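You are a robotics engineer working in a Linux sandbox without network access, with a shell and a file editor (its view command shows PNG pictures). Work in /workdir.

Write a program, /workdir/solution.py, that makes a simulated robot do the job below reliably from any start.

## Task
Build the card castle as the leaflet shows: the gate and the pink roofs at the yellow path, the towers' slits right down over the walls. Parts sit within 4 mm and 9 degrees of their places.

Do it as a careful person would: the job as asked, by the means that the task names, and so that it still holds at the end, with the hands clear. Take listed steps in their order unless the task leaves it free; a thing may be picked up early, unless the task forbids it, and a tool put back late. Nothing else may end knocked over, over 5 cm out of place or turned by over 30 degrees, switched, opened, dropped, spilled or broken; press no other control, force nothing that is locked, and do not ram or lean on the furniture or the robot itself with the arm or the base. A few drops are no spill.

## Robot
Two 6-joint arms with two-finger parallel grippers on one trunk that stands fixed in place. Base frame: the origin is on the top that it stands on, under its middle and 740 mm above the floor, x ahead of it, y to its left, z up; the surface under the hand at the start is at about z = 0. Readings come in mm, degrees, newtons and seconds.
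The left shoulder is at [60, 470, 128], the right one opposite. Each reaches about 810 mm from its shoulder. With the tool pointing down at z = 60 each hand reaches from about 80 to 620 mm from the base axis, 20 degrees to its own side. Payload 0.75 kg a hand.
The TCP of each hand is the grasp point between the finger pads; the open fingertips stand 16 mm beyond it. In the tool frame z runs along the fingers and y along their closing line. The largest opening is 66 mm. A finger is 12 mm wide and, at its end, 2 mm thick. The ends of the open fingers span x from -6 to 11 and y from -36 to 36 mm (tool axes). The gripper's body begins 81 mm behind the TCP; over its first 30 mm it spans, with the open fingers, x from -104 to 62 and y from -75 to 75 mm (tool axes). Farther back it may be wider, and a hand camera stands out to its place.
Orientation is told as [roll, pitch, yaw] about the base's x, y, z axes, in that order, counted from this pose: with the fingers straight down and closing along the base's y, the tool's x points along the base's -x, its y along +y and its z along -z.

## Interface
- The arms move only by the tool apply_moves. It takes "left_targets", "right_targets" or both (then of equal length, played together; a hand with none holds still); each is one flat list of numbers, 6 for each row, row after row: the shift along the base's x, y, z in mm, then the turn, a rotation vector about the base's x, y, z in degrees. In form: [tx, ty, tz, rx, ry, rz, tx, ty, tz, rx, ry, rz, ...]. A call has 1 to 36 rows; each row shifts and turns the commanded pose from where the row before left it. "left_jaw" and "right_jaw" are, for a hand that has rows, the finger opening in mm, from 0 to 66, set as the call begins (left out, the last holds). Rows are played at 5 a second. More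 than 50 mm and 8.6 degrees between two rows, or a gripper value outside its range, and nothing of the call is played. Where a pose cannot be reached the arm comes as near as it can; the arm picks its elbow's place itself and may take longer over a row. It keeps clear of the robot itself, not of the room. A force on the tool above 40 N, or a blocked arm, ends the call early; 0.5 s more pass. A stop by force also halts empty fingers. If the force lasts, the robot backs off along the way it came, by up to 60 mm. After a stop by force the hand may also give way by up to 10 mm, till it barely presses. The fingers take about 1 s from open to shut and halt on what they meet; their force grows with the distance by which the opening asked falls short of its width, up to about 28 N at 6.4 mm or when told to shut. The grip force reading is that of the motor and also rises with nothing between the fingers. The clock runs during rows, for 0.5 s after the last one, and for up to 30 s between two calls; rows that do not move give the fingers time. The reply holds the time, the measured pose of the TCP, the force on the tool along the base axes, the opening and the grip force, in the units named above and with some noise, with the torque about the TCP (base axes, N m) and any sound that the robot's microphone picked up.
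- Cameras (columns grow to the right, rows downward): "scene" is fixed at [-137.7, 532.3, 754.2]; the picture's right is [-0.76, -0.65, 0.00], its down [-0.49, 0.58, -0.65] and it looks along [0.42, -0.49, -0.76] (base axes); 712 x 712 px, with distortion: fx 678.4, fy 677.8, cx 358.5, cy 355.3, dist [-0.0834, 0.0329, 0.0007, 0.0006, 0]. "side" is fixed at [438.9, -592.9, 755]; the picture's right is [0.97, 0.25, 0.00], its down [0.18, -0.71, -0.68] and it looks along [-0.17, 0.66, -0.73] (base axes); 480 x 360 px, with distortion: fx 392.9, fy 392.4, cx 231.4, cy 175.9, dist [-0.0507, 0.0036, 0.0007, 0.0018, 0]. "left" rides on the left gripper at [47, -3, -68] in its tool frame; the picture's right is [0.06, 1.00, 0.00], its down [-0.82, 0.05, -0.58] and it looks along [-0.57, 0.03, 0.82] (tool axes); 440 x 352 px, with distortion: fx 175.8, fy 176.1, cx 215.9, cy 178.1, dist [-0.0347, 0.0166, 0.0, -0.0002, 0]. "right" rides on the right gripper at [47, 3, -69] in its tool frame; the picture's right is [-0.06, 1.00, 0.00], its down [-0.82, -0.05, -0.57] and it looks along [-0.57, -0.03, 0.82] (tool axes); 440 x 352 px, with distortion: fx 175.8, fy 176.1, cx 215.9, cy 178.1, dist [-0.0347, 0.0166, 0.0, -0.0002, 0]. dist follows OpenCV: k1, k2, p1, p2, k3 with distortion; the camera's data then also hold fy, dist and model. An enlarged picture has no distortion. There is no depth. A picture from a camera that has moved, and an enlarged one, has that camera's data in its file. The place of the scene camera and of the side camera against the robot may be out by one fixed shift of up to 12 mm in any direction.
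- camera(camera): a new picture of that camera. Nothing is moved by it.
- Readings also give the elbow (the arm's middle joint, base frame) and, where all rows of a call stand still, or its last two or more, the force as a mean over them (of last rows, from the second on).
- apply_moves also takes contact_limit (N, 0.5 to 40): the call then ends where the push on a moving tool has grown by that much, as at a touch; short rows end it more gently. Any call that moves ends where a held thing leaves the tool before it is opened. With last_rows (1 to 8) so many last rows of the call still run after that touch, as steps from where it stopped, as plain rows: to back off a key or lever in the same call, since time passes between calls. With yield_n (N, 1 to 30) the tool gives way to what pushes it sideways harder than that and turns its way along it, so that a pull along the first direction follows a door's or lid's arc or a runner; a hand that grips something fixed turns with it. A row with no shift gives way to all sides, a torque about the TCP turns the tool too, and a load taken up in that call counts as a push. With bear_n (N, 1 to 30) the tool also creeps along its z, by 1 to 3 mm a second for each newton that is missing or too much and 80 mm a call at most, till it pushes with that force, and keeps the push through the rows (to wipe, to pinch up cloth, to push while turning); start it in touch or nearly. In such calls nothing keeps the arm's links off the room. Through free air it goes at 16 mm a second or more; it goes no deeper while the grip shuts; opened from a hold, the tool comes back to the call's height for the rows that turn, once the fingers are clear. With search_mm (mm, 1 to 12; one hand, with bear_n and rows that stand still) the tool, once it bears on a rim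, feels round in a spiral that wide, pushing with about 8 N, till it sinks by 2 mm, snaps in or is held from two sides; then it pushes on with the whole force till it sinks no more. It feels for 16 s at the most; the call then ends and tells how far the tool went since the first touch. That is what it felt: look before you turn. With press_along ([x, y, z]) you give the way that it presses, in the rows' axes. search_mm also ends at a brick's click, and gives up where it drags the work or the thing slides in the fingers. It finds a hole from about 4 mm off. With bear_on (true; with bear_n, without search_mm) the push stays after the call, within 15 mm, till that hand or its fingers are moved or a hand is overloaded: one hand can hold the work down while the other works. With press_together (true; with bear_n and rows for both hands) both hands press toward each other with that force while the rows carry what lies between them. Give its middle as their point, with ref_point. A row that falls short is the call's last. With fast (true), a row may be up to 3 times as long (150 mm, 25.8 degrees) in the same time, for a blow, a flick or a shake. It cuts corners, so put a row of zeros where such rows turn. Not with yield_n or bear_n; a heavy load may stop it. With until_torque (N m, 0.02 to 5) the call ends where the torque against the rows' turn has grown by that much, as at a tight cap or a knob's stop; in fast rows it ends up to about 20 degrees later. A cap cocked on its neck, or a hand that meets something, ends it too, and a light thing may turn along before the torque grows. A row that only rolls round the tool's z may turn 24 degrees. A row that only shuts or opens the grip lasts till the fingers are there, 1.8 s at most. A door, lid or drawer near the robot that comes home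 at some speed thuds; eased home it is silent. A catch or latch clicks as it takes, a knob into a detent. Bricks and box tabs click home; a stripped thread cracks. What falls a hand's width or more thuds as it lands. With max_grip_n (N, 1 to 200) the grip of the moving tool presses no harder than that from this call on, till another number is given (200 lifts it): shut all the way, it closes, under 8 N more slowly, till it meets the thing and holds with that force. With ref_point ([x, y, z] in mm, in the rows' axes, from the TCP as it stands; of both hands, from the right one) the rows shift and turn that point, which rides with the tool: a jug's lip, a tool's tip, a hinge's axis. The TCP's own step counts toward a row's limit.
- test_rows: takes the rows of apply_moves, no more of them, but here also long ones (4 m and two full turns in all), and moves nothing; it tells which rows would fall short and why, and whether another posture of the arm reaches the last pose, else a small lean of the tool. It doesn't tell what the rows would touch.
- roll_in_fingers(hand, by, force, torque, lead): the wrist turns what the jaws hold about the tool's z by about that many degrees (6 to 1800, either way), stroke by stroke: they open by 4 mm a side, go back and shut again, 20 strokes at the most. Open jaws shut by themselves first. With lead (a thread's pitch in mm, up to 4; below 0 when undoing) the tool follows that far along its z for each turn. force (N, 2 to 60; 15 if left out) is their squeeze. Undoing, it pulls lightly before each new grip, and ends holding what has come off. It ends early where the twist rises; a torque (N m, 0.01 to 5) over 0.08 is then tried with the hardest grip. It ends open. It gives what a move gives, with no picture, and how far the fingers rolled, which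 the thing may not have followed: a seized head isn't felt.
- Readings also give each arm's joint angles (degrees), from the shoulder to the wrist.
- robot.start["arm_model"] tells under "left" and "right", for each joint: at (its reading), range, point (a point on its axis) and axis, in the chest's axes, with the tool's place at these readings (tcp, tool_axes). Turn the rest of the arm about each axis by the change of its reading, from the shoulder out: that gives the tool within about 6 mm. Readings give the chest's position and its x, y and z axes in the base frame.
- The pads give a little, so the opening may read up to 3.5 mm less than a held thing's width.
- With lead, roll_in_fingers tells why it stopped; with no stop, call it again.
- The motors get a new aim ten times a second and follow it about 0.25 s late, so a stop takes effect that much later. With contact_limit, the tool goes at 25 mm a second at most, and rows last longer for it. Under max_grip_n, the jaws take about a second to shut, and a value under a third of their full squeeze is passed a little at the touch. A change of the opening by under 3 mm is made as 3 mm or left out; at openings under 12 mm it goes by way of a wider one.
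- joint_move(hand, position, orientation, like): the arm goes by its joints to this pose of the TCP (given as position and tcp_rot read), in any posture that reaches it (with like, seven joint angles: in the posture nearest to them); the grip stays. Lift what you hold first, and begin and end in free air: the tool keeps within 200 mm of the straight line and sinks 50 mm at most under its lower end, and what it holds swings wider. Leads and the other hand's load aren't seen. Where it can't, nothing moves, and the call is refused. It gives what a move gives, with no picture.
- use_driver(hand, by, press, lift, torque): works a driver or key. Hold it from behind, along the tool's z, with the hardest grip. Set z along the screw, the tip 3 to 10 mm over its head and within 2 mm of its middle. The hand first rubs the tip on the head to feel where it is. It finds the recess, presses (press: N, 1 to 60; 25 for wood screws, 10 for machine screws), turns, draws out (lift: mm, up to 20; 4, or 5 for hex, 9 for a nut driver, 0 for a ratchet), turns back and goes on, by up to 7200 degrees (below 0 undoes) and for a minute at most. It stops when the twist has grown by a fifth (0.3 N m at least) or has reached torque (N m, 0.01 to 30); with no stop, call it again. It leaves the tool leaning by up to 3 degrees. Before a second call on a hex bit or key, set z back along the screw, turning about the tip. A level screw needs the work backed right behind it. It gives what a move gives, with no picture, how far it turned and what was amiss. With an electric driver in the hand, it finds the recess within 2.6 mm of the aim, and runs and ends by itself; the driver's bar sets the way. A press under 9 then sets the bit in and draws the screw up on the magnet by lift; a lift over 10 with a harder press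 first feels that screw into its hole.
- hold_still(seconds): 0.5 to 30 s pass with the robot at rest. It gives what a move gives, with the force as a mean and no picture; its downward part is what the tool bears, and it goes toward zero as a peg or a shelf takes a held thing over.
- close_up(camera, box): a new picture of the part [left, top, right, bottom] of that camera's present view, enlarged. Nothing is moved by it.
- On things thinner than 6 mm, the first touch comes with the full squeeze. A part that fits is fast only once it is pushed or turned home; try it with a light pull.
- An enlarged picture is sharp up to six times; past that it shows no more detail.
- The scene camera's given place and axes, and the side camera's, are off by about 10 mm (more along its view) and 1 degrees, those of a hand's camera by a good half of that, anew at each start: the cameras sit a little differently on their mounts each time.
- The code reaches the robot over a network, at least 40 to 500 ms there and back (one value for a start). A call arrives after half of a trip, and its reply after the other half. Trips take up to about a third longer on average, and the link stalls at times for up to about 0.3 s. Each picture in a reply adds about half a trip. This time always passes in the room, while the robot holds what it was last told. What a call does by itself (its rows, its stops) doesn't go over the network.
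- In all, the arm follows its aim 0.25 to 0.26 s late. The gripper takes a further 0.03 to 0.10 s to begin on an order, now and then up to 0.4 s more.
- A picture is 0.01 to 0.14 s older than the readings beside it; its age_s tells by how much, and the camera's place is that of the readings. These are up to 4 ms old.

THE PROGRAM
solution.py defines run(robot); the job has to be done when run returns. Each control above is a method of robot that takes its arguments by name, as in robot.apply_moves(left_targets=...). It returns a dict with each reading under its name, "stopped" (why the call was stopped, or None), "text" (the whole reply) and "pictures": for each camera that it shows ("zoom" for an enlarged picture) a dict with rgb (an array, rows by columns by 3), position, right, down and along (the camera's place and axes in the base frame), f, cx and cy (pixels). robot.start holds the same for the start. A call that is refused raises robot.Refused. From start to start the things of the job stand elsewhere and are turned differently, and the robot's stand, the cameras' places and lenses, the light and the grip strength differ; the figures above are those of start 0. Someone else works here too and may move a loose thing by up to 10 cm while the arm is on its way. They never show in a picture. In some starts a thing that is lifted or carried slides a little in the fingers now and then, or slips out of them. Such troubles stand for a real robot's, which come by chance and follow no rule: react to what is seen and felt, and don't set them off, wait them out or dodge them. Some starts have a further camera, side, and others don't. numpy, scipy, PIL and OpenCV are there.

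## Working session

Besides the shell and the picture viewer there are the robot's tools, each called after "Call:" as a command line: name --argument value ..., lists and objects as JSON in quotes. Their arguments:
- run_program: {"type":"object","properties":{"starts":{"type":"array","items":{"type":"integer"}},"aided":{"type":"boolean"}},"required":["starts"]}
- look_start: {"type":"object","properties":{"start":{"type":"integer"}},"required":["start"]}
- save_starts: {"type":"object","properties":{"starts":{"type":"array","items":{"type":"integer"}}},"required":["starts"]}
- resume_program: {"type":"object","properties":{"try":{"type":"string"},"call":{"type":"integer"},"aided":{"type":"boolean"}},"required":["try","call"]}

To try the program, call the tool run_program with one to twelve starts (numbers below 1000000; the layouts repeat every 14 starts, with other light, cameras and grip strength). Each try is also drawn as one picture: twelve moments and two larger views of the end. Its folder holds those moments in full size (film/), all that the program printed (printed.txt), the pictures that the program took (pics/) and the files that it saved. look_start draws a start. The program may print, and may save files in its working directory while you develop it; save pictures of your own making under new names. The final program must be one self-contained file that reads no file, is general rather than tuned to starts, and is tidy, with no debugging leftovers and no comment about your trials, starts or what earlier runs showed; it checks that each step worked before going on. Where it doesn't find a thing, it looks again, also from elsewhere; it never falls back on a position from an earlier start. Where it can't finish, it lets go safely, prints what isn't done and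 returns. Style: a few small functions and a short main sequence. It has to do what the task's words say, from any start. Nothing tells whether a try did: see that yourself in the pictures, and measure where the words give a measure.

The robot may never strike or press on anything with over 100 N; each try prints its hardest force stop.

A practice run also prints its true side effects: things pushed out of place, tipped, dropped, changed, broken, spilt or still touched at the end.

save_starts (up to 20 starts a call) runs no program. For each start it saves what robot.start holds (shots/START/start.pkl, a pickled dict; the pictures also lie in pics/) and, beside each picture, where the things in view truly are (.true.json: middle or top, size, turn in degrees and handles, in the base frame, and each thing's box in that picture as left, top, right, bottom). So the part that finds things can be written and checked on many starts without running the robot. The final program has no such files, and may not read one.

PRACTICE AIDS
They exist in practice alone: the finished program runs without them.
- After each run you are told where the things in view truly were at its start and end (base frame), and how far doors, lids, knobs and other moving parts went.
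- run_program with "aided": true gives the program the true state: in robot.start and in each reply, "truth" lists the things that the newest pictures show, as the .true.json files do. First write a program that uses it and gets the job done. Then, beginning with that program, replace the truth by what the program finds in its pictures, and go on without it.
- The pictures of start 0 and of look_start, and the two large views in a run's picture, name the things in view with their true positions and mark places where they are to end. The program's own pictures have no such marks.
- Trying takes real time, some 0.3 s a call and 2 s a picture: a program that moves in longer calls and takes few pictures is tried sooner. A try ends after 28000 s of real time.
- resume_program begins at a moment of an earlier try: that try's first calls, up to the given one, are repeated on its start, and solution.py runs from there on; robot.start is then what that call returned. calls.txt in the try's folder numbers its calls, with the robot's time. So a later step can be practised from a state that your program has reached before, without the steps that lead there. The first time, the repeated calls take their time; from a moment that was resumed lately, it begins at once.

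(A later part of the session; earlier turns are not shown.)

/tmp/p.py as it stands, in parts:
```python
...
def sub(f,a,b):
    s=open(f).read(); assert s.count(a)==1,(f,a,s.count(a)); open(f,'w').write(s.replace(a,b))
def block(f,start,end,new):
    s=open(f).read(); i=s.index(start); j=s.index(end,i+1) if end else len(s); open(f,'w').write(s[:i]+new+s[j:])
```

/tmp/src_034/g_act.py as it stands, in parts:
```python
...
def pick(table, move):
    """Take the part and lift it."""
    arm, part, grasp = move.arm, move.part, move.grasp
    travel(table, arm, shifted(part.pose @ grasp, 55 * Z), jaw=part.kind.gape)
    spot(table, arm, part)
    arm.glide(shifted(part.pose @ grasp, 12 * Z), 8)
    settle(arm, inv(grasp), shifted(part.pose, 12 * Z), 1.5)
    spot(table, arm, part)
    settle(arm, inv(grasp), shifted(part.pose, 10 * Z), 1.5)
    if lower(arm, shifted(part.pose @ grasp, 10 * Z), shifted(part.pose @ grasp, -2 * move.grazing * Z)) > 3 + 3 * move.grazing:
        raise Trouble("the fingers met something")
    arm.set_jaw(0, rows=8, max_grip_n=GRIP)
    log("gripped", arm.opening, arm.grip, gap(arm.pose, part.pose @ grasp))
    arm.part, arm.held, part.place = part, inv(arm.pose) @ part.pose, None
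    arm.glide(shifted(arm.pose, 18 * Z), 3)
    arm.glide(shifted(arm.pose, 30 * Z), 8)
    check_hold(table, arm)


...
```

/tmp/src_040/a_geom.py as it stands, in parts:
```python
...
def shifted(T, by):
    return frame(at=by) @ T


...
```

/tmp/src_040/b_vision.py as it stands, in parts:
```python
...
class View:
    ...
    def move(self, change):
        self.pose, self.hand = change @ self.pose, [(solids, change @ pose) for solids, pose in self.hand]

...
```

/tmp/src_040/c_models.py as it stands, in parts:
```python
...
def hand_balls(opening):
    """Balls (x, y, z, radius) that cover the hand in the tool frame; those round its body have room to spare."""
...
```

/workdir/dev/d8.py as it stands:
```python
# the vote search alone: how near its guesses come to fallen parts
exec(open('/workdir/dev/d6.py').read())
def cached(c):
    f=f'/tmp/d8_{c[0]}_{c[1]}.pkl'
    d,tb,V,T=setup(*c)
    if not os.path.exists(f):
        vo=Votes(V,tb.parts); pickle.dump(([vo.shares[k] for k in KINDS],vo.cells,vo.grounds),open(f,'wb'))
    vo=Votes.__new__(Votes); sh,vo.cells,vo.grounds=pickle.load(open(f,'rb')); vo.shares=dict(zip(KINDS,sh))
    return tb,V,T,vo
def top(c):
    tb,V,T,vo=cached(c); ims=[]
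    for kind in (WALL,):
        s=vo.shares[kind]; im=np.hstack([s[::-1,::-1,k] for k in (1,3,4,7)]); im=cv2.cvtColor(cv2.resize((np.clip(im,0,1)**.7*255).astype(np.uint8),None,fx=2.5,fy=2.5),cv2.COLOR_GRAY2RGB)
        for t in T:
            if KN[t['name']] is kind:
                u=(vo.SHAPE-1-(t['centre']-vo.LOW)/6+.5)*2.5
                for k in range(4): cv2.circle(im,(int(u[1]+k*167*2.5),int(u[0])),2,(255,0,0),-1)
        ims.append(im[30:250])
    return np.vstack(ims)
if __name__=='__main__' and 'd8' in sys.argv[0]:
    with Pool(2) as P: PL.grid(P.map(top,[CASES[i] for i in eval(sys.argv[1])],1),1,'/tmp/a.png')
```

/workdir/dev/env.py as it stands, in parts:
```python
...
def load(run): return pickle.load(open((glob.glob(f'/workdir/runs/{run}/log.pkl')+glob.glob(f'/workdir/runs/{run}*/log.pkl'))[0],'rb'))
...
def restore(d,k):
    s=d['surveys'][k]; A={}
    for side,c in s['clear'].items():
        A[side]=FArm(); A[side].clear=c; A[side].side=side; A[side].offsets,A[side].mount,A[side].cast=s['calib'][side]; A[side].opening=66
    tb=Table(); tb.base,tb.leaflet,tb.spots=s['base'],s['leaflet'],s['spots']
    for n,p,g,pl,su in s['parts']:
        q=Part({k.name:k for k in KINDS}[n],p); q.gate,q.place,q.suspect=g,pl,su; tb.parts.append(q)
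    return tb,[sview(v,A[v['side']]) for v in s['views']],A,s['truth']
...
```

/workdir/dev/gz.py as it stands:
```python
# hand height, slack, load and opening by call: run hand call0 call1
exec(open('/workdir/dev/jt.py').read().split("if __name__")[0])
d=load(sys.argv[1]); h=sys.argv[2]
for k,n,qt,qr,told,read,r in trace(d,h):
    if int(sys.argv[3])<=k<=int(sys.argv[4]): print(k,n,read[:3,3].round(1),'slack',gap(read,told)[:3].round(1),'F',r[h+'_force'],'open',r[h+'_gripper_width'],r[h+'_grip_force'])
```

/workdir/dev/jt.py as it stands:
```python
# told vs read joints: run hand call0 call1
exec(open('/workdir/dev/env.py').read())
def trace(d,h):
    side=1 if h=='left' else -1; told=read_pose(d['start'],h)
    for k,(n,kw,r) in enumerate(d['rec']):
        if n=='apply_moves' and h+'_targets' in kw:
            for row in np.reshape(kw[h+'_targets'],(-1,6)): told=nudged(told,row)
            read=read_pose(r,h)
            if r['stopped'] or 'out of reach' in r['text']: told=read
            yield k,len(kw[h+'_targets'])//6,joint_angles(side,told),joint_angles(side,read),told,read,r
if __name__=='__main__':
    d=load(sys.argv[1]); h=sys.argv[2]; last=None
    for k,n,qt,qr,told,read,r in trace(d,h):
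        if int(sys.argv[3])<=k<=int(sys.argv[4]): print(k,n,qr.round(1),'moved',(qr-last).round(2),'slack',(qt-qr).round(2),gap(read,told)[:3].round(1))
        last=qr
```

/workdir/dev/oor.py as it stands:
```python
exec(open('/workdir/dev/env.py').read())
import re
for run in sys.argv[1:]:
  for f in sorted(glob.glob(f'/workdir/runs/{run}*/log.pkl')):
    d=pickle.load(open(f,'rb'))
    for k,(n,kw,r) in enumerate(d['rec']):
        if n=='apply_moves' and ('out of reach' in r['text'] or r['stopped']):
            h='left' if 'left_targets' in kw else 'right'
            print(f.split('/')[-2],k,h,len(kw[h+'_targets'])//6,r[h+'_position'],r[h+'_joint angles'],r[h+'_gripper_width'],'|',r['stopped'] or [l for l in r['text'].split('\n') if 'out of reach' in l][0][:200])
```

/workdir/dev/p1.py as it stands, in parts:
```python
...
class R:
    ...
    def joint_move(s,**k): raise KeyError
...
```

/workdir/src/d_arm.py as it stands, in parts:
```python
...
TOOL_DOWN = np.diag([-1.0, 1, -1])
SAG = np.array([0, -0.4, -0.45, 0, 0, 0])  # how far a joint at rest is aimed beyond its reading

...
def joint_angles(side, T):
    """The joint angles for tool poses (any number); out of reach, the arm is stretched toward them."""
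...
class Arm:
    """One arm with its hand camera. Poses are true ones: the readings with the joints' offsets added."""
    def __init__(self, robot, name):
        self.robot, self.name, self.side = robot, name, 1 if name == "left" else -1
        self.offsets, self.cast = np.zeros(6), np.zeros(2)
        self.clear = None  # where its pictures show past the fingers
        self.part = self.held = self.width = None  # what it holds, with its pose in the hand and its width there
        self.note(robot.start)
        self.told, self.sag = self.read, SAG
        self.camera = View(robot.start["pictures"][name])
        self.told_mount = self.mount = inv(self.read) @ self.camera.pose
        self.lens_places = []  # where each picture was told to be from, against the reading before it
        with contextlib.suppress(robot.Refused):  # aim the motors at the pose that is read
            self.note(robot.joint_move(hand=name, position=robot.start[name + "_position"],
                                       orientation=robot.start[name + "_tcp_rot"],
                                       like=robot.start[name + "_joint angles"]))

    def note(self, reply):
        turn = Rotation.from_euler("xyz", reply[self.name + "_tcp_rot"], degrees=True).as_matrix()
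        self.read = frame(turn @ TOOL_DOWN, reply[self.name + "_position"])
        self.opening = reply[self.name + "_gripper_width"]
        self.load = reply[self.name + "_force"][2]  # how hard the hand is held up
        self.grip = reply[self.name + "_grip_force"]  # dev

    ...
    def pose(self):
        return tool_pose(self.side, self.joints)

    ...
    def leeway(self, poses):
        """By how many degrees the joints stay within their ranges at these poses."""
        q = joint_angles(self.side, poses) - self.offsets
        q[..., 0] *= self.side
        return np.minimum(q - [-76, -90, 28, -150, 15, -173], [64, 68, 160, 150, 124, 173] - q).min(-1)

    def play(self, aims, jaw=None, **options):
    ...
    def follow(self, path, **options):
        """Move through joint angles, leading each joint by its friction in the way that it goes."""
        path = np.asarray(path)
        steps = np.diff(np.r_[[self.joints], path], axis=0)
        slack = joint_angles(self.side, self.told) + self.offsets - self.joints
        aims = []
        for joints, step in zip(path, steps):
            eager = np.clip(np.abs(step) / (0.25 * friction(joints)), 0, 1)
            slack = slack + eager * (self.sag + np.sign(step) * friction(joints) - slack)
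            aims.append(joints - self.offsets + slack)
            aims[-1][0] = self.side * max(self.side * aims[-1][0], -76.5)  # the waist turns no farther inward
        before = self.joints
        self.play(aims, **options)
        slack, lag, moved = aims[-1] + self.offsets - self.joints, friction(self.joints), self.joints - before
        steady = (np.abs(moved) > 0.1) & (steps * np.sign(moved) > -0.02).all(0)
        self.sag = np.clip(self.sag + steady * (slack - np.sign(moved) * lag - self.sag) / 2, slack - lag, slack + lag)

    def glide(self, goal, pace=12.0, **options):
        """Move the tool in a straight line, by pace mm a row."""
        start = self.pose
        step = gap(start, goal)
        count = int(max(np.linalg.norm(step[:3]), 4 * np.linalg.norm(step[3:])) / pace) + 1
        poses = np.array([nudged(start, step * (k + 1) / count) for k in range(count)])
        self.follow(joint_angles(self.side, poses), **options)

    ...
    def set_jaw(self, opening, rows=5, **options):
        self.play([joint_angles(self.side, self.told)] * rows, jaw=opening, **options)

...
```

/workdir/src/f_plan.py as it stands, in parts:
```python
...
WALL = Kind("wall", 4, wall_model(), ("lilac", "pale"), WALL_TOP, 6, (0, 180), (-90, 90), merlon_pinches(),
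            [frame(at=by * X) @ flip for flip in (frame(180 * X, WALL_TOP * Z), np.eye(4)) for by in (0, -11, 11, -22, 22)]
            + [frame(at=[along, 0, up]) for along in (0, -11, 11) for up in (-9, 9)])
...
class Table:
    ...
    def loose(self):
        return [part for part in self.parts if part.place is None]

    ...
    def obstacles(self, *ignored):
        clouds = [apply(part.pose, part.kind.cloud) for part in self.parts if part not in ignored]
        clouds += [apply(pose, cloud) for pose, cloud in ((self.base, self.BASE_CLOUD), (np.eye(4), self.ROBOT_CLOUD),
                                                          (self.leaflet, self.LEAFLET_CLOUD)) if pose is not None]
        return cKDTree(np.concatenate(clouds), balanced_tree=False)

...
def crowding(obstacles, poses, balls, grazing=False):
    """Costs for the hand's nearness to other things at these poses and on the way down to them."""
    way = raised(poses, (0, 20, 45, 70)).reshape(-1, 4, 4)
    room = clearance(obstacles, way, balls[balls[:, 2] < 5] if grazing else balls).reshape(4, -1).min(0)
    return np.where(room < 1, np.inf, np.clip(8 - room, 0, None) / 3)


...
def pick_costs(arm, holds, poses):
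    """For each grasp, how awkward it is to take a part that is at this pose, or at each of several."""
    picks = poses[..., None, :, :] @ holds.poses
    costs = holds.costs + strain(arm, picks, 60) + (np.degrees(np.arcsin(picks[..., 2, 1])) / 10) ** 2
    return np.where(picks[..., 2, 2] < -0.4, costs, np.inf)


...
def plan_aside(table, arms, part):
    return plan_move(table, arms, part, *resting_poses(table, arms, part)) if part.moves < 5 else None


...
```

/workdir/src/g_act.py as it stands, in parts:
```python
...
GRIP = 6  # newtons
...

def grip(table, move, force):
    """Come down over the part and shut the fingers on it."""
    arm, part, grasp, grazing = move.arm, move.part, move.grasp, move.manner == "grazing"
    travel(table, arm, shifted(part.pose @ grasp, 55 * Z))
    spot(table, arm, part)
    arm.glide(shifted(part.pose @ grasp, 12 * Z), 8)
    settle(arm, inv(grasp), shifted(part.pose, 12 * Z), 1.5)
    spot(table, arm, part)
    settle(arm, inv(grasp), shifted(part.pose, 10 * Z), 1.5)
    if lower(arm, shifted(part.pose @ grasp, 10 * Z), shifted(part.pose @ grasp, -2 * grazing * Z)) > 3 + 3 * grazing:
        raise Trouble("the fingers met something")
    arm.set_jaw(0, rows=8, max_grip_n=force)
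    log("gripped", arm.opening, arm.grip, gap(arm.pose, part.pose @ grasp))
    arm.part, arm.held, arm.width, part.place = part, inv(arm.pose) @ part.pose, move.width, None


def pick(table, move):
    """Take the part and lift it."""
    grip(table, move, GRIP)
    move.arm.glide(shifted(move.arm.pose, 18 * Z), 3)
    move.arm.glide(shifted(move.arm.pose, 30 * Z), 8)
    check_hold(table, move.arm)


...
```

```bash
cd /workdir; python3 dev/gz.py 042_start0 right 160 392 | awk '{print}' | cut -c1-110 | sed -n '1,200p' | awk 'NR%1==0' | head -120; python3 - <<'E'
exec(open('/workdir/dev/env.py').read())
d=load('042_start0')
print(d['rec'][379][2]['text'][:900])
E
```

```text
160 6 [157.2 -52.3  93.1] slack [ 0.8  1.7 18.9] F [0.9, 1.9, -2.8] open 39.4 0.0
161 4 [157.5 -52.9 128.8] slack [ 0.4  1.4 18.6] F [0.2, 1.0, -2.4] open 39.4 0.1
162 11 [ 321.1 -284.8  276.8] slack [-2.8 -2.8 10.6] F [4.1, 1.2, 1.8] open 65.9 0.1
165 5 [ 320.2 -286.   276.1] slack [-1.9 -1.6 11.3] F [2.1, 1.4, 0.3] open 39.0 0.0
168 11 [ 222.5 -267.1  139. ] slack [-1.4 -1.2  5.4] F [2.0, 2.3, 0.6] open 39.0 0.0
170 7 [ 219.6 -268.6   89.7] slack [-1.   0.6  2.2] F [0.2, -0.4, 2.5] open 39.0 0.1
172 3 [ 220.2 -268.4   85.4] slack [-0.3  0.3  2.1] F [0.1, 0.7, 2.0] open 39.0 0.1
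173 2 [ 219.9 -267.    83.7] slack [-0.6  0.3  1.7] F [0.3, 0.2, 2.4] open 39.0 0.0
174 2 [ 220.5 -266.9   81.1] slack [ 0.1 -1.1  1.1] F [0.0, 1.0, 1.7] open 39.0 0.1
175 2 [ 219.7 -267.7   78.1] slack [ 0.7 -0.7  1.3] F [0.3, 1.1, 2.0] open 39.0 0.0
176 8 [ 220.  -268.1   76.9] slack [ 0.4 -0.3  2.5] F [-0.7, -1.3, 3.1] open 32.4 7.4
177 7 [ 219.7 -268.9   94.8] slack [2.8 1.9 9. ] F [-0.4, 0.6, -2.0] open 32.4 7.4
178 4 [ 219.8 -269.5  124.5] slack [2.2 1.4 9.5] F [-0.3, 1.8, -2.2] open 32.4 7.5
180 36 [ 217.3 -121.4  189.8] slack [0.  1.8 2.5] F [0.9, -0.4, 1.6] open 32.4 7.4
181 3 [ 216.8 -120.1  129.2] slack [-0.6  1.2  3. ] F [-0.1, 0.5, 2.5] open 32.4 7.6
182 3 [ 215.9 -119.   109. ] slack [ 1.3 -0.   3. ] F [-0.3, 0.8, 2.0] open 46.4 0.1
183 2 [ 215.7 -119.5  107.5] slack [1.5 0.5 4.5] F [0.6, 0.1, 1.4] open 60.5 0.0
186 3 [ 215.8 -119.8  107.1] slack [1.4 0.8 4.9] F [0.3, 0.6, 1.4] open 65.9 0.0
187 14 [ 216.8 -120.8  185.1] slack [ 1.2  0.8 15.5] F [-0.3, 1.5, -2.8] open 65.9 0.0
188 8 [ 323.5 -285.2  277.3] slack [1.5 0.  5.3] F [-3.7, -1.4, -2.5] open 65.9 0.0
192 19 [ 279.  -454.6  301.1] slack [-3.5 -2.6  5.1] F [3.1, 0.6, 1.3] open 65.9 0.1
214 22 [ 318.9 -434.2  296.7] slack [1.6 0.9 4.4] F [-3.8, -0.7, -2.2] open 65.9 0.1
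216 6 [ 331.6 -270.8  293.8] slack [0.6 0.9 4.8] F [-3.9, -2.3, -2.5] open 65.9 0.0
218 6 [318.4 -98.8 289. ] slack [ 2.6 -0.5  8.3] F [-4.2, -6.7, -3.3] open 65.9 0.0
220 8 [ 318.6 -294.   286.4] slack [-3.1 -0.5  9. ] F [6.0, 0.9, 2.5] open 65.9 0.0
222 11 [ 319.2 -138.8  292.6] slack [ 2.  -0.6  7.4] F [-2.3, -2.9, -1.7] open 65.9 0.1
224 7 [ 241.9 -341.4  309.2] slack [ 0.2 -5.3  5.6] F [2.3, 1.8, 4.1] open 65.9 0.1
226 7 [ 198.1 -164.9  306.4] slack [1.2 4.  7.4] F [-1.4, -3.0, -3.2] open 65.9 0.0
228 10 [ 214.1 -136.8  286.1] slack [ 1.2 -0.2  6.8] F [-2.0, -4.2, -3.5] open 65.9 0.1
230 5 [ 154.8 -217.9  299.2] slack [-0.9 -4.4  6.5] F [1.1, 3.4, 2.2] open 65.9 0.0
232 33 [ 144.2 -274.9  284. ] slack [-0.8 -1.4  4.9] F [0.8, 2.5, 2.0] open 65.9 0.1
234 22 [ 277.3 -455.5  300.1] slack [ 1.4 -1.5  5.9] F [-1.8, 0.8, -2.6] open 65.9 0.0
236 16 [ 194.3 -195.7  163.1] slack [-0.3  2.9  9.1] F [1.9, 3.1, 0.8] open 65.9 0.1
238 9 [ 326.5 -284.1  274.2] slack [-0.7  0.9  7.1] F [-3.7, -0.7, -1.9] open 65.9 0.0
242 7 [ 285.7 -157.1  162.7] slack [0.3 2.3 2.2] F [-0.5, -0.4, 1.8] open 65.9 0.0
244 5 [ 286.2 -156.3  161.4] slack [-0.2  1.5  3.5] F [-1.7, -0.6, 0.1] open 39.0 0.0
247 26 [ 349.5 -258.4  136.2] slack [ 1.2 -0.9 10.3] F [3.6, 3.3, -0.5] open 39.0 0.0
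249 6 [ 350.4 -260.    92.7] slack [ 3.2 -1.1  3.6] F [0.0, -0.5, 2.3] open 39.0 0.2
251 1 [ 351.7 -261.2   89.3] slack [4.7 1.  7.2] F [-2.1, -2.7, 0.1] open 39.0 0.0
252 1 [ 351.8 -260.9   88.3] slack [ 2.  -0.3  3.1] F [0.2, 0.3, 2.0] open 39.0 0.1
253 2 [ 351.1 -260.4   85.5] slack [ 2.3 -0.4  3. ] F [-0.5, -0.7, 2.3] open 39.0 0.1
254 2 [ 351.7 -260.6   82.2] slack [1.4 0.6 3.6] F [1.0, 0.2, 1.4] open 39.0 0.0
255 2 [ 351.6 -260.4   80.4] slack [1.2 1.3 3.5] F [0.5, -0.5, 1.8] open 39.0 0.1
256 8 [ 351.4 -260.2   79.9] slack [1.4 1.1 4. ] F [-0.2, -0.2, 4.8] open 32.4 7.7
257 7 [ 351.  -260.8   97.3] slack [ 3.9  3.4 14. ] F [0.6, 1.4, -3.2] open 32.4 7.8
258 4 [ 350.6 -260.8  127. ] slack [ 3.3  1.8 14.6] F [1.4, 0.1, -2.7] open 32.4 7.7
260 10 [ 355.  -214.4  143. ] slack [2.  3.2 7.7] F [-2.6, -2.5, -1.4] open 32.4 7.2
261 4 [ 353.4 -203.2  145.3] slack [2.2 3.6 8.3] F [-2.6, -2.2, -0.8] open 46.4 0.1
262 2 [ 353.2 -202.7  145.6] slack [2.4 3.1 8. ] F [-2.2, -1.8, -0.9] open 60.5 0.1
265 3 [ 353.4 -202.3  145.8] slack [2.2 2.7 7.8] F [-1.9, -1.9, -1.3] open 65.9 0.0
266 10 [ 351.5 -201.9  200.8] slack [ 1.6  0.5 16.7] F [0.4, 0.0, -3.4] open 65.9 0.0
267 15 [ 322.9 -284.2  277.7] slack [-0.1 -1.8 12.7] F [0.1, 1.3, -2.0] open 65.9 0.0
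271 19 [ 277.9 -455.3  302.5] slack [-2.3 -2.3  5.6] F [3.7, 0.9, 1.3] open 65.9 0.1
293 22 [ 331.6 -425.2  294.7] slack [ 2.3 -1.2  6. ] F [-2.9, -1.0, -1.7] open 65.9 0.1
295 6 [ 343.  -264.6  291.2] slack [ 2.2 -0.3  7.3] F [-3.3, -2.8, -2.6] open 65.9 0.1
297 6 [333.5 -94.5 291.5] slack [ 0.3 -0.   7. ] F [-4.6, -7.1, -4.9] open 65.9 0.0
299 8 [ 326.7 -286.4  282.3] slack [-1.2 -1.1 10. ] F [3.9, 2.0, 1.8] open 65.9 0.0
301 11 [ 329.9 -130.6  289.5] slack [ 2.4 -1.9  8.8] F [-4.1, -5.6, -4.4] open 65.9 0.0
303 7 [ 253.  -335.5  309.4] slack [ 0.  -3.6  6.5] F [2.9, 2.2, 1.8] open 65.9 0.0
305 7 [ 208.2 -154.1  305.1] slack [0.9 1.  5.9] F [-2.0, -4.0, -2.5] open 65.9 0.1
307 10 [ 224.7 -132.9  283.2] slack [2.3 0.  7. ] F [-1.2, -3.9, -2.8] open 65.9 0.0
309 5 [ 166.  -213.3  296.8] slack [-0.7 -3.3  6.8] F [1.6, 3.7, 3.4] open 65.9 0.0
311 32 [ 155.9 -267.2  282.7] slack [-0.1 -1.6  5.8] F [1.6, 1.6, 2.6] open 65.9 0.1
313 22 [ 277.1 -456.1  301.1] slack [ 1.  -1.6  6.9] F [-0.9, 0.4, -2.5] open 65.9 0.2
315 13 [ 300.8 -192.8  133.8] slack [0.3 0.9 4.3] F [0.5, 0.6, 2.0] open 65.9 0.0
317 28 [ 416.6 -273.6  118.8] slack [3.6 0.6 8.6] F [-5.1, -0.1, -1.0] open 65.9 0.0
319 11 [ 334.1 -265.8  128.7] slack [-0.2  0.4  9.7] F [4.1, 0.3, -0.4] open 65.9 0.0
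321 5 [ 332.9 -265.1  128.6] slack [ 1.  -0.3  9.8] F [1.2, 0.7, -0.9] open 39.0 0.0
324 20 [ 268.  -266.8  133.5] slack [2.2 0.7 6.5] F [-2.2, -2.2, -0.8] open 39.0 0.0
326 6 [ 266.8 -267.6   90.7] slack [0.6 0.2 3.4] F [0.4, 0.4, 2.0] open 39.0 0.0
328 4 [ 266.4 -267.9   84.6] slack [0.7 1.6 4.2] F [-0.6, -0.1, 1.2] open 39.0 0.0
329 2 [ 267.  -266.7   82. ] slack [1.4 0.6 5.2] F [1.7, -0.2, 0.9] open 39.0 0.1
330 2 [ 267.  -266.7   81.1] slack [ 1.7 -0.2  3.4] F [1.2, 0.8, 1.8] open 39.0 0.0
331 3 [ 267.3 -266.7   77.5] slack [ 1.  -0.2  3.8] F [0.0, -0.2, 1.8] open 39.0 0.1
332 8 [ 267.3 -266.8   77. ] slack [ 1.  -0.1  4.3] F [2.4, 1.3, 7.1] open 32.4 6.6
333 7 [ 266.8 -266.6   94.6] slack [ 4.1  1.3 12.4] F [1.1, 0.8, -3.3] open 32.4 7.5
334 4 [ 267.1 -266.6  124.8] slack [ 2.6  0.8 12.7] F [1.2, 1.4, -3.5] open 32.4 6.9
336 22 [215.    8.3 105.9] slack [0.5 2.1 5.5] F [-0.8, 0.0, 1.1] open 32.4 6.7
339 5 [216.2   9.4  96.9] slack [1.6 0.9 6. ] F [0.1, -0.3, 2.5] open 32.4 6.7
341 2 [216.    9.7  94.3] slack [1.  1.2 6.9] F [-0.3, -0.7, 1.6] open 32.4 6.5
343 2 [213.8  10.7  92.4] slack [1.6 0.7 5.7] F [0.4, 0.0, 2.1] open 32.4 6.9
345 2 [216.6   9.   90.6] slack [ 1.5  1.4 11.6] F [0.5, 0.0, -0.6] open 32.4 6.8
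347 3 [215.7  10.3  88.3] slack [-0.6  1.3  5.7] F [0.4, -0.5, 1.9] open 32.4 7.3
349 3 [214.2   9.5  83.1] slack [0.6 2.  7.2] F [-0.9, -2.0, 0.7] open 32.4 7.2
351 2 [214.8  10.3  81.1] slack [ 3.1  3.4 10.2] F [-1.6, -3.8, 1.2] open 32.4 7.0
353 2 [215.5  10.8  80.8] slack [2.  2.7 8.4] F [-1.3, -2.5, 0.7] open 32.4 7.1
355 4 [215.2  10.4  81. ] slack [ 2.4  3.9 17.3] F [-1.2, -1.5, -2.1] open 38.6 0.1
356 6 [215.3   9.8  93.2] slack [ 2.5  3.8 24.2] F [1.3, 1.7, -3.6] open 38.6 0.1
357 4 [216.5   8.  128.3] slack [ 1.7  3.7 24.3] F [1.8, 1.1, -3.4] open 38.6 0.0
358 12 [ 321.2 -287.   279.8] slack [-0.6  0.3 14. ] F [1.5, 0.1, -1.6] open 65.5 0.0
361 5 [ 320.7 -287.6  282.4] slack [-0.1  0.9 11.4] F [-0.4, 0.4, -1.9] open 38.6 0.0
364 16 [ 387.8 -154.7   71.1] slack [2.9 1.4 9.7] F [-6.3, -6.5, -0.3] open 38.6 0.0
366 5 [ 392.3 -156.5   32. ] slack [ 1.9 -0.3  6. ] F [0.7, 0.5, 1.7] open 38.6 0.1
368 3 [ 390.  -156.7   25.6] slack [1.6 1.  7.7] F [-3.3, -4.4, 1.2] open 38.6 0.0
369 1 [ 390.4 -157.1   24.7] slack [ 4.3  0.5 12.9] F [1.6, 1.5, 0.8] open 38.6 0.0
370 2 [ 391.4 -157.1   23.9] slack [ 3.4  1.2 11. ] F [0.2, 0.9, 0.9] open 38.6 0.0
371 3 [ 391.6 -155.8   20.9] slack [1.5 0.4 6.5] F [0.9, 1.1, 1.6] open 38.6 0.1
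372 3 [ 390.2 -157.    17.7] slack [ 2.6 -0.4  5.8] F [4.3, 4.8, 4.9] open 38.6 0.1
373 8 [ 391.1 -158.3   16.7] slack [1.7 0.9 6.8] F [0.9, 0.3, 4.8] open 10.5 6.9
374 7 [ 390.7 -158.2   33.5] slack [ 4.3  3.3 23.8] F [1.7, 1.2, -3.6] open 10.5 6.7
375 4 [ 390.7 -158.3   63.4] slack [ 2.9  2.5 24.1] F [2.1, 1.7, -3.9] open 10.5 6.6
378 3 [ 390.6 -158.1   65.6] slack [ 3.   2.3 21.9] F [2.7, 3.1, -1.9] open 18.7 0.1
379 14 [ 388.9 -158.4  107.9] slack [0. 0. 0.] F [6.9, 6.9, -0.3] open 18.7 0.0
380 16 [ 325.8 -284.9  292.5] slack [ -3.3  -0.3 -10.8] F [4.9, 1.4, 2.8] open 65.9 0.0
384 18 [ 279.3 -458.3  305.1] slack [ -1.3  -1.9 -15.5] F [3.2, 0.5, 2.7] open 65.9 0.0
time: 694.5
left_position: [326.7, 283.8, 274.1]
left_tcp_rot: [-0.8, -24.0, -125.2]
left_force: [0.6, -0.3, -0.6]
left_moment: [-0.02, 0.0, 0.03]
left_gripper_width: 65.9
left_grip_force: 0.0
left_joint angles: [21.0, -3.9, 0.0, 89.0, 23.4, 100.9, -101.1]
left_elbow: [95.9, 456.0, 431.1]
right_position: [388.9, -158.4, 107.9]
right_tcp_rot: [1.3, 35.9, 48.4]
right_force: [6.9, 6.9, -0.3]
right_moment: [0.03, -0.06, 0.01]
right_gripper_width: 18.7
right_grip_force: 0.0
right_joint angles: [44.0, 50.8, 0.0, 39.5, -1.6, 125.6, -4.5]
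right_elbow: [254.0, -281.9, 271.1]
right hand out of reach, approached as far as the arm can: row 8 (row 8: joint 5 at its end (1 is at the shoulder); short by 4.0 mm and 0.0 degrees)
right joints allow a turn about the tool's z of: [180.0, -170.0]
chest position: [0.1, 0.1, 128.0]
chest axes: [[1.0, 0.0, 0.0], [0.0, 1.0, 0.0], [0.0, 0.0, 1.0]]
```

```bash
cd /workdir; python3 - <<'E'
exec(open('/workdir/dev/env.py').read())
d=load('042_start0')
m=d['start']['arm_model']
for h in m:
    print(h,type(m[h]))
    try:
        for j in (m[h]['joints'] if 'joints' in m[h] else m[h]): print('  ',j)
    except Exception as e: print(m[h])
E
python3 dev/oor.py 042 040 039 038 037 036 035 034 | cut -c1-260
```

```text
left <class 'dict'>
   at
   range
   point
   axis
   slides
   tcp
   tool_axes
right <class 'dict'>
   at
   range
   point
   axis
   slides
   tcp
   tool_axes
042_start0 379 right 14 [388.9, -158.4, 107.9] [44.0, 50.8, 0.0, 39.5, -1.6, 125.6, -4.5] 18.7 | right hand out of reach, approached as far as the arm can: row 8 (row 8: joint 5 at its end (1 is at the shoulder); short by 4.0 mm and 0.0 degrees)
040_start11 628 left 5 [152.8, 229.4, 299.7] [67.7, -14.8, 0.0, 92.2, 1.7, 107.2, 175.0] 65.7 | left hand out of reach, approached as far as the arm can: row 4 (row 4: joint 6 at its end (1 is at the shoulder); short by 7.0 mm and 2.0 degrees)
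040_start16 686 right 6 [134.2, -337.4, 75.8] [36.6, -11.1, 0.0, 141.0, 18.5, 79.8, -144.2] 65.9 | right hand out of reach, approached as far as the arm can: row 2 (row 2: the arm would meet the robot's body; short by 5.0 mm and 0.0 degrees)
040_start25 625 right 21 [37.3, -317.4, 58.6] [66.2, -2.2, 0.0, 141.8, 24.9, 79.5, -157.0] 8.4 | stopped in row 17 (right hand): the held thing left the tool; the commanded pose is now the measured one
039_start10 743 right 19 [-6.7, -170.2, 183.1] [76.9, -15.9, 0.0, 125.8, 45.1, 69.9, -99.8] 31.3 | right hand out of reach, approached as far as the arm can: row 4 (row 4: the arm would meet the robot's body; short by 9.0 mm and 0.0 degrees)
039_start10 748 right 9 [205.2, -282.7, 68.6] [23.3, 16.6, 0.0, 123.2, 34.9, 91.8, -152.9] 20.9 | stopped in row 9 (right hand): the held thing left the tool; the commanded pose is now the measured one
039_start11 590 right 7 [2.4, -325.9, 63.2] [75.9, 4.2, 0.0, 139.5, 27.2, 85.3, -160.1] 17.3 | stopped in row 4 (right hand): the held thing left the tool; the commanded pose is now the measured one
039_start11 664 right 7 [3.7, -324.2, 64.8] [74.2, 3.2, 0.0, 140.1, 28.2, 85.0, -158.7] 15.6 | stopped in row 4 (right hand): the held thing left the tool; the commanded pose is now the measured one
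039_start24 699 right 4 [-4.1, -166.5, 74.6] [76.6, -1.5, 0.0, 134.8, 52.7, 56.7, -121.3] 42.5 | right hand out of reach, approached as far as the arm can: row 1 (row 1: the arm would meet the robot's body; short by 4.0 mm and 0.0 degrees)
039_start24 703 right 14 [-3.6, -163.8, 80.5] [76.7, -2.0, 0.0, 134.0, 52.1, 57.2, -120.6] 50.5 | right hand out of reach, approached as far as the arm can: row 1 (row 1: the arm would meet the robot's body; short by 6.0 mm and 1.0 degrees)
034_start10 179 left 4 [128.3, -1.0, 91.2] [68.2, 38.1, 0.0, 67.6, 34.2, 94.0, -117.7] 18.8 | stopped in row 4 (left hand): the held thing left the tool; the commanded pose is now the measured one
034_start11 665 right 19 [6.0, -325.2, 83.1] [74.9, 0.3, 0.0, 138.5, 26.8, 89.5, -158.0] 66.0 | right hand out of reach, approached as far as the arm can: row 19 (row 19: the arm would meet the robot's body; short by 6.0 mm and 0.0 degrees)
```

```bash
cd /workdir; python3 - <<'E'
exec(open('/workdir/dev/env.py').read())
d=load('042_start0')
m=d['start']['arm_model']
for h in m: print(h,m[h]['range'])
print([r['text'] for n,kw,r in d['rec'][:2]][0][-500:])
E
```

```text
left [[-175.0, 175.0], [-104.0, 70.0], [0.0, 0.0], [2.0, 178.0], [-175.0, 175.0], [-105.0, 126.0], [-175.0, 175.0]]
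right [[-175.0, 175.0], [-104.0, 70.0], [0.0, 0.0], [2.0, 178.0], [-175.0, 175.0], [-105.0, 126.0], [-175.0, 175.0]]
 65.9
left_grip_force: 0.1
left_joint angles: [12.1, -15.0, 0.0, 85.0, 0.1, 110.8, 12.0]
left_elbow: [40.0, 474.0, 433.1]
right_position: [288.3, -8.9, 212.7]
right_tcp_rot: [-0.9, 0.5, 0.1]
right_force: [-3.8, -6.2, -3.8]
right_moment: [0.09, -0.04, 0.04]
right_gripper_width: 65.9
right_grip_force: 0.0
right_joint angles: [63.6, 37.4, 0.0, 36.7, 0.1, 106.9, 63.5]
right_elbow: [161.9, -264.0, 330.0]
chest position: [0.1, 0.1, 128.0]
chest axes: [[1.0, 0.0, 0.0], [0.0, 1.0, 0.0], [0.0, 0.0, 1.0]]
```

```bash
cd /workdir; python3 - <<'E'
exec(open('/workdir/dev/env.py').read())
for run,k in (('041_start1',253),('041_start7',548),('041_start3',144)):
    d=load(run)
    for i in range(k-2,k+6):
        n,kw,r=d['rec'][i]
        if 'right_position' in r: print(run,i,n,[a for a in kw],r['right_position'])
E
```

```text
041_start1 251 apply_moves ['left_targets'] [328.9, -280.6, 276.7]
041_start1 253 apply_moves ['left_targets'] [328.9, -280.6, 276.7]
041_start1 254 apply_moves ['left_jaw', 'left_targets'] [328.9, -280.6, 276.7]
041_start1 255 apply_moves ['left_targets'] [328.9, -280.6, 276.7]
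041_start1 256 apply_moves ['right_jaw', 'right_targets'] [328.9, -280.6, 276.7]
041_start1 257 apply_moves ['right_targets'] [328.9, -280.6, 276.7]
041_start1 258 apply_moves ['left_jaw', 'left_targets'] [328.9, -280.6, 276.7]
041_start7 546 apply_moves ['left_targets'] [327.3, -274.1, 282.8]
041_start7 547 apply_moves ['left_targets'] [327.3, -274.1, 282.8]
041_start7 548 apply_moves ['left_jaw', 'left_targets'] [327.3, -274.1, 282.8]
041_start7 549 apply_moves ['left_jaw', 'left_targets'] [327.4, -274.1, 282.7]
041_start7 550 apply_moves ['left_targets'] [327.4, -274.1, 282.7]
041_start7 551 apply_moves ['right_jaw', 'right_targets'] [327.4, -274.0, 282.7]
041_start7 552 apply_moves ['right_targets'] [327.4, -274.0, 282.7]
041_start7 553 apply_moves ['left_jaw', 'left_targets'] [327.4, -274.0, 282.7]
041_start3 142 apply_moves ['left_targets'] [315.2, -285.0, 285.2]
041_start3 144 apply_moves ['left_targets'] [314.7, -285.3, 285.8]
041_start3 145 apply_moves ['left_jaw', 'left_targets'] [314.7, -285.3, 285.8]
041_start3 146 apply_moves ['left_targets'] [314.7, -285.3, 285.9]
041_start3 147 apply_moves ['right_jaw', 'right_targets'] [314.7, -285.3, 285.9]
041_start3 148 apply_moves ['right_targets'] [314.7, -285.3, 285.9]
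041_start3 149 apply_moves ['left_jaw', 'left_targets'] [314.6, -285.3, 286.0]
```

```bash
cd /workdir; cat > /tmp/e.py <<'E'
exec(open('/tmp/p.py').read())
f='src/d_arm.py'
sub(f,'''        self.note(robot.start)
        self.told, self.sag = self.read, SAG
        self.camera''','''        self.note(robot.start)
        self.camera''')
block(f,'''        with contextlib.suppress(robot.Refused):  # aim''','''    def note(self, reply)''','''        self.start_over(robot.start)

    def start_over(self, reply):
        """Have the motors aimed at the pose that a reply reads; a stop does that by itself."""
        self.told, self.sag = self.read, SAG
        if not reply.get("stopped"):
            with contextlib.suppress(self.robot.Refused):
                self.note(self.robot.joint_move(hand=self.name, position=reply[self.name + "_position"],
                                                orientation=reply[self.name + "_tcp_rot"],
                                                like=reply[self.name + "_joint angles"]))

''')
sub(f,'''                self.told, self.sag = self.read, SAG
                raise''','''                self.start_over(reply)
                raise''')
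sub(f,'''            aims.append(joints - self.offsets + slack)
            aims[-1][0] = self.side * max(self.side * aims[-1][0], -76.5)  # the waist turns no farther inward
''','''            aims.append(np.clip((joints - self.offsets + slack) * self.mirror, *JOINT_ENDS) * self.mirror)
''')
sub(f,'''        q = joint_angles(self.side, poses) - self.offsets
        q[..., 0] *= self.side
        return np.minimum(q - [-76, -90, 28, -150, 15, -173], [64, 68, 160, 150, 124, 173] - q).min(-1)
''','''        q = (joint_angles(self.side, poses) - self.offsets) * self.mirror
        return np.minimum(q - WORKING_RANGES[0], WORKING_RANGES[1] - q).min(-1)
''')
sub(f,'''        self.offsets, self.cast = np.zeros(6), np.zeros(2)
''','''        self.offsets, self.cast, self.mirror = np.zeros(6), np.zeros(2), np.array([self.side, 1, 1, 1, 1, 1])
''')
sub(f,'''SAG = np''','''JOINT_ENDS = np.array([[-76.5, -103, 3, -174.5, 0, -174.5], [174, 69.5, 177, 174.5, 125.5, 174.5]])  # of the left arm
WORKING_RANGES = np.array([[-76, -90, 28, -150, 15, -173], [64, 68, 160, 150, 124, 173]])
SAG = np''')
f='src/g_act.py'
sub(f,'''    arm.set_jaw(0, rows=8, max_grip_n=force)
''','''    arm.set_jaw(0, rows=8, max_grip_n=GRIP)
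    for _ in range(3 * grazing):
        if arm.opening > move.width + 1:  # the fingertips stick to the ground
            arm.glide(shifted(arm.pose, Z), 0.2)
''')
sub(f,'def grip(table, move, force):','def grip(table, move):')
s=open(f).read().replace('grip(table, move, GRIP)','grip(table, move)'); open(f,'w').write(s)
E
python3 /tmp/e.py
cat > dev/p3.py <<'E'
# why a fallen wall can't be taken
exec(open('/workdir/dev/env.py').read())
def mkarms(A):
    arms=[]
    for side in (1,-1):
        a=Arm.__new__(Arm); a.side=side; a.name='left' if side>0 else 'right'; a.offsets=A[side].offsets; a.mirror=np.array([side,1,1,1,1,1]); arms.append(a)
    return arms
if __name__=='__main__':
  for run in sys.argv[1:]:
    d=load(run); tb,views,A,truth=restore(d,-1); arms=mkarms(A)
    for p in tb.loose():
        if p.kind is WALL and p.tilt>12:
            print(run,p.middle,p.tilt,p.pose[:3,2])
            ob=tb.obstacles(p); H=WALL.holds
            for a in arms:
                c=pick_costs(a,H,p.pose); ok=np.flatnonzero(np.isfinite(c))
                cr=np.array([crowding(ob,p.pose@H.poses[k],hand_balls(39),H.manners[k]=='grazing')[0] for k in ok])
                print(a.name,len(ok),np.isfinite(cr).sum(),[(round(np.degrees(np.arctan2(H.poses[k][2,0],-H.poses[k][2,2]))),H.manners[k][0],round(c[k]+x,1)) for k,x in zip(ok,cr) if np.isfinite(x)][:12])
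            t=time.time(); m=plan_aside(tb,arms,p); print('aside',m and (m.cost,m.arm.name,m.width,m.goal[:3,3]),round(time.time()-t,1))
E
python3 dev/p3.py 042_start2 042_start3
```

```text
042_start2 [70.78 20.26 36.54] 58.50725337189926 [-0.85  0.    0.52]
left 1 0 []
right 0 0 []
aside None 2.5
042_start3 [311.86 -29.45  12.68] 109.8479307189 [ 0.94 -0.04 -0.34]
left 0 0 []
right 18 0 []
aside None 1.5
```

```bash
cd /workdir; cat dev/d9.py; grep -l "^ *[0-9]* DROP" runs/*/log.txt | tr '\n' ' '; ls /tmp/*.pkl 2>/dev/null
```

```text
# fallen parts: how near do the vote guesses come, and what does confirm make of them
exec(open('/workdir/dev/d8.py').read())
if os.path.exists('/tmp/try.py'): exec(open('/tmp/try.py').read())
KS=os.environ.get('K','wbpt')
def one(c):
    tb,V,T,vo=cached(c); t0=time.time(); del LOG[:]; n=len(tb.parts)
    global KINDS
    all_kinds=KINDS; KINDS=[k for k in KINDS if k.name[0] in KS]
    find_parts(tb,V,vo); KINDS=all_kinds; o=f"{CASES.index(c)} {time.time()-t0:3.0f}s"; ok=0
    T=[t for t in T if KN[t['name']].name[0] in KS]
    for t in T:
        L=[l for l in LOG if l[0] in('  found','  not') and l[1]==KN[t['name']].name]
        N=[l for l in L if np.linalg.norm(l[2]-t['centre'])<14]
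        l=max(N,key=lambda l:(l[0]=='  found',l[5]),default=None); ok+=l is not None and 'found' in l[0]
        o+=f" | {KN[t['name']].name[0]}{t['tilt']:.0f}"+(f" MISS {min([np.linalg.norm(l[2]-t['centre']) for l in L],default=-1):.0f}" if l is None else f" {'ok' if 'found' in l[0] else 'NO'} {l[5]:.2f} e{np.linalg.norm(l[2]-t['centre']):.0f} t{l[3]}")
    for p in tb.parts[n:]:
        if not any(KN[t['name']] is p.kind and np.linalg.norm(t['centre']-p.middle)<14 for t in T): o+=f" FALSE {p.name[0]}{p.tilt:.0f} {p.middle.round()} {[round(float(l[5]),2) for l in LOG if l[0]=='  found' and np.allclose(l[2],p.middle.round())]}"
    return o,ok,len(T)
if __name__=='__main__' and 'd9' in sys.argv[0]:
    with Pool(os.cpu_count()) as P: R=P.map(one,CASES if len(sys.argv)<2 else [CASES[i] for i in eval(sys.argv[1])],1)
    print(*[r[0] for r in R],sep='\n'); print(sum(r[1] for r in R),'of',sum(r[2] for r in R))
runs/022_start15/log.txt runs/022_start18/log.txt runs/022_start19/log.txt runs/022_start22/log.txt runs/022_start23/log.txt runs/022_start25/log.txt runs/022_start26/log.txt /tmp/D.pkl
/tmp/d8_021_start7_1.pkl
/tmp/d8_021_start7_2.pkl
/tmp/d8_022_start15_1.pkl
/tmp/d8_022_start18_1.pkl
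/tmp/d8_022_start19_1.pkl
/tmp/d8_022_start22_1.pkl
/tmp/d8_022_start23_1.pkl
/tmp/d8_022_start25_1.pkl
/tmp/d8_022_start26_1.pkl
/tmp/d8_023_start17_1.pkl
/tmp/fr2.pkl
/tmp/setup_0.pkl
/tmp/setup_1.pkl
/tmp/setup_10.pkl
/tmp/setup_11.pkl
/tmp/setup_12.pkl
/tmp/setup_13.pkl
/tmp/setup_2.pkl
/tmp/setup_20.pkl
/tmp/setup_4.pkl
/tmp/setup_5.pkl
/tmp/setup_7.pkl
/tmp/setup_8.pkl
/tmp/spots_0.pkl
/tmp/spots_1.pkl
/tmp/spots_10.pkl
/tmp/spots_11.pkl
/tmp/spots_12.pkl
/tmp/spots_13.pkl
/tmp/spots_2.pkl
/tmp/spots_4.pkl
/tmp/spots_5.pkl
/tmp/spots_7.pkl
/tmp/spots_8.pkl
/tmp/st.pkl
/tmp/sv_017_start0.pkl
/tmp/sv_017_start1.pkl
/tmp/sv_017_start10.pkl
/tmp/sv_017_start11.pkl
/tmp/sv_017_start12.pkl
/tmp/sv_017_start13.pkl
/tmp/sv_017_start2.pkl
/tmp/sv_017_start20.pkl
/tmp/sv_017_start4.pkl
/tmp/sv_017_start5.pkl
/tmp/sv_017_start7.pkl
/tmp/sv_017_start8.pkl
/tmp/tb_0.pkl
/tmp/tb_1.pkl
/tmp/tb_10.pkl
/tmp/tb_11.pkl
/tmp/tb_12.pkl
/tmp/tb_13.pkl
/tmp/tb_2.pkl
/tmp/tb_20.pkl
/tmp/tb_4.pkl
/tmp/tb_5.pkl
/tmp/tb_7.pkl
/tmp/tb_8.pkl
/tmp/vo_0.pkl
/tmp/vo_1.pkl
/tmp/vo_10.pkl
/tmp/vo_11.pkl
/tmp/vo_12.pkl
/tmp/vo_13.pkl
/tmp/vo_2.pkl
/tmp/vo_20.pkl
/tmp/vo_4.pkl
/tmp/vo_5.pkl
/tmp/vo_7.pkl
/tmp/vo_8.pkl
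/tmp/w1_028_start0.pkl
/tmp/w1_028_start1.pkl
/tmp/w1_028_start2.pkl
/tmp/w1_028_start3.pkl
/tmp/w1_028_start4.pkl
/tmp/w1_028_start5.pkl
/tmp/w1_028_start6.pkl
/tmp/w1_028_start7.pkl
/tmp/w1_031_start10.pkl
/tmp/w1_031_start11.pkl
/tmp/w1_031_start12.pkl
/tmp/w1_031_start2.pkl
/tmp/w1_031_start5.pkl
/tmp/w1_031_start7.pkl
```

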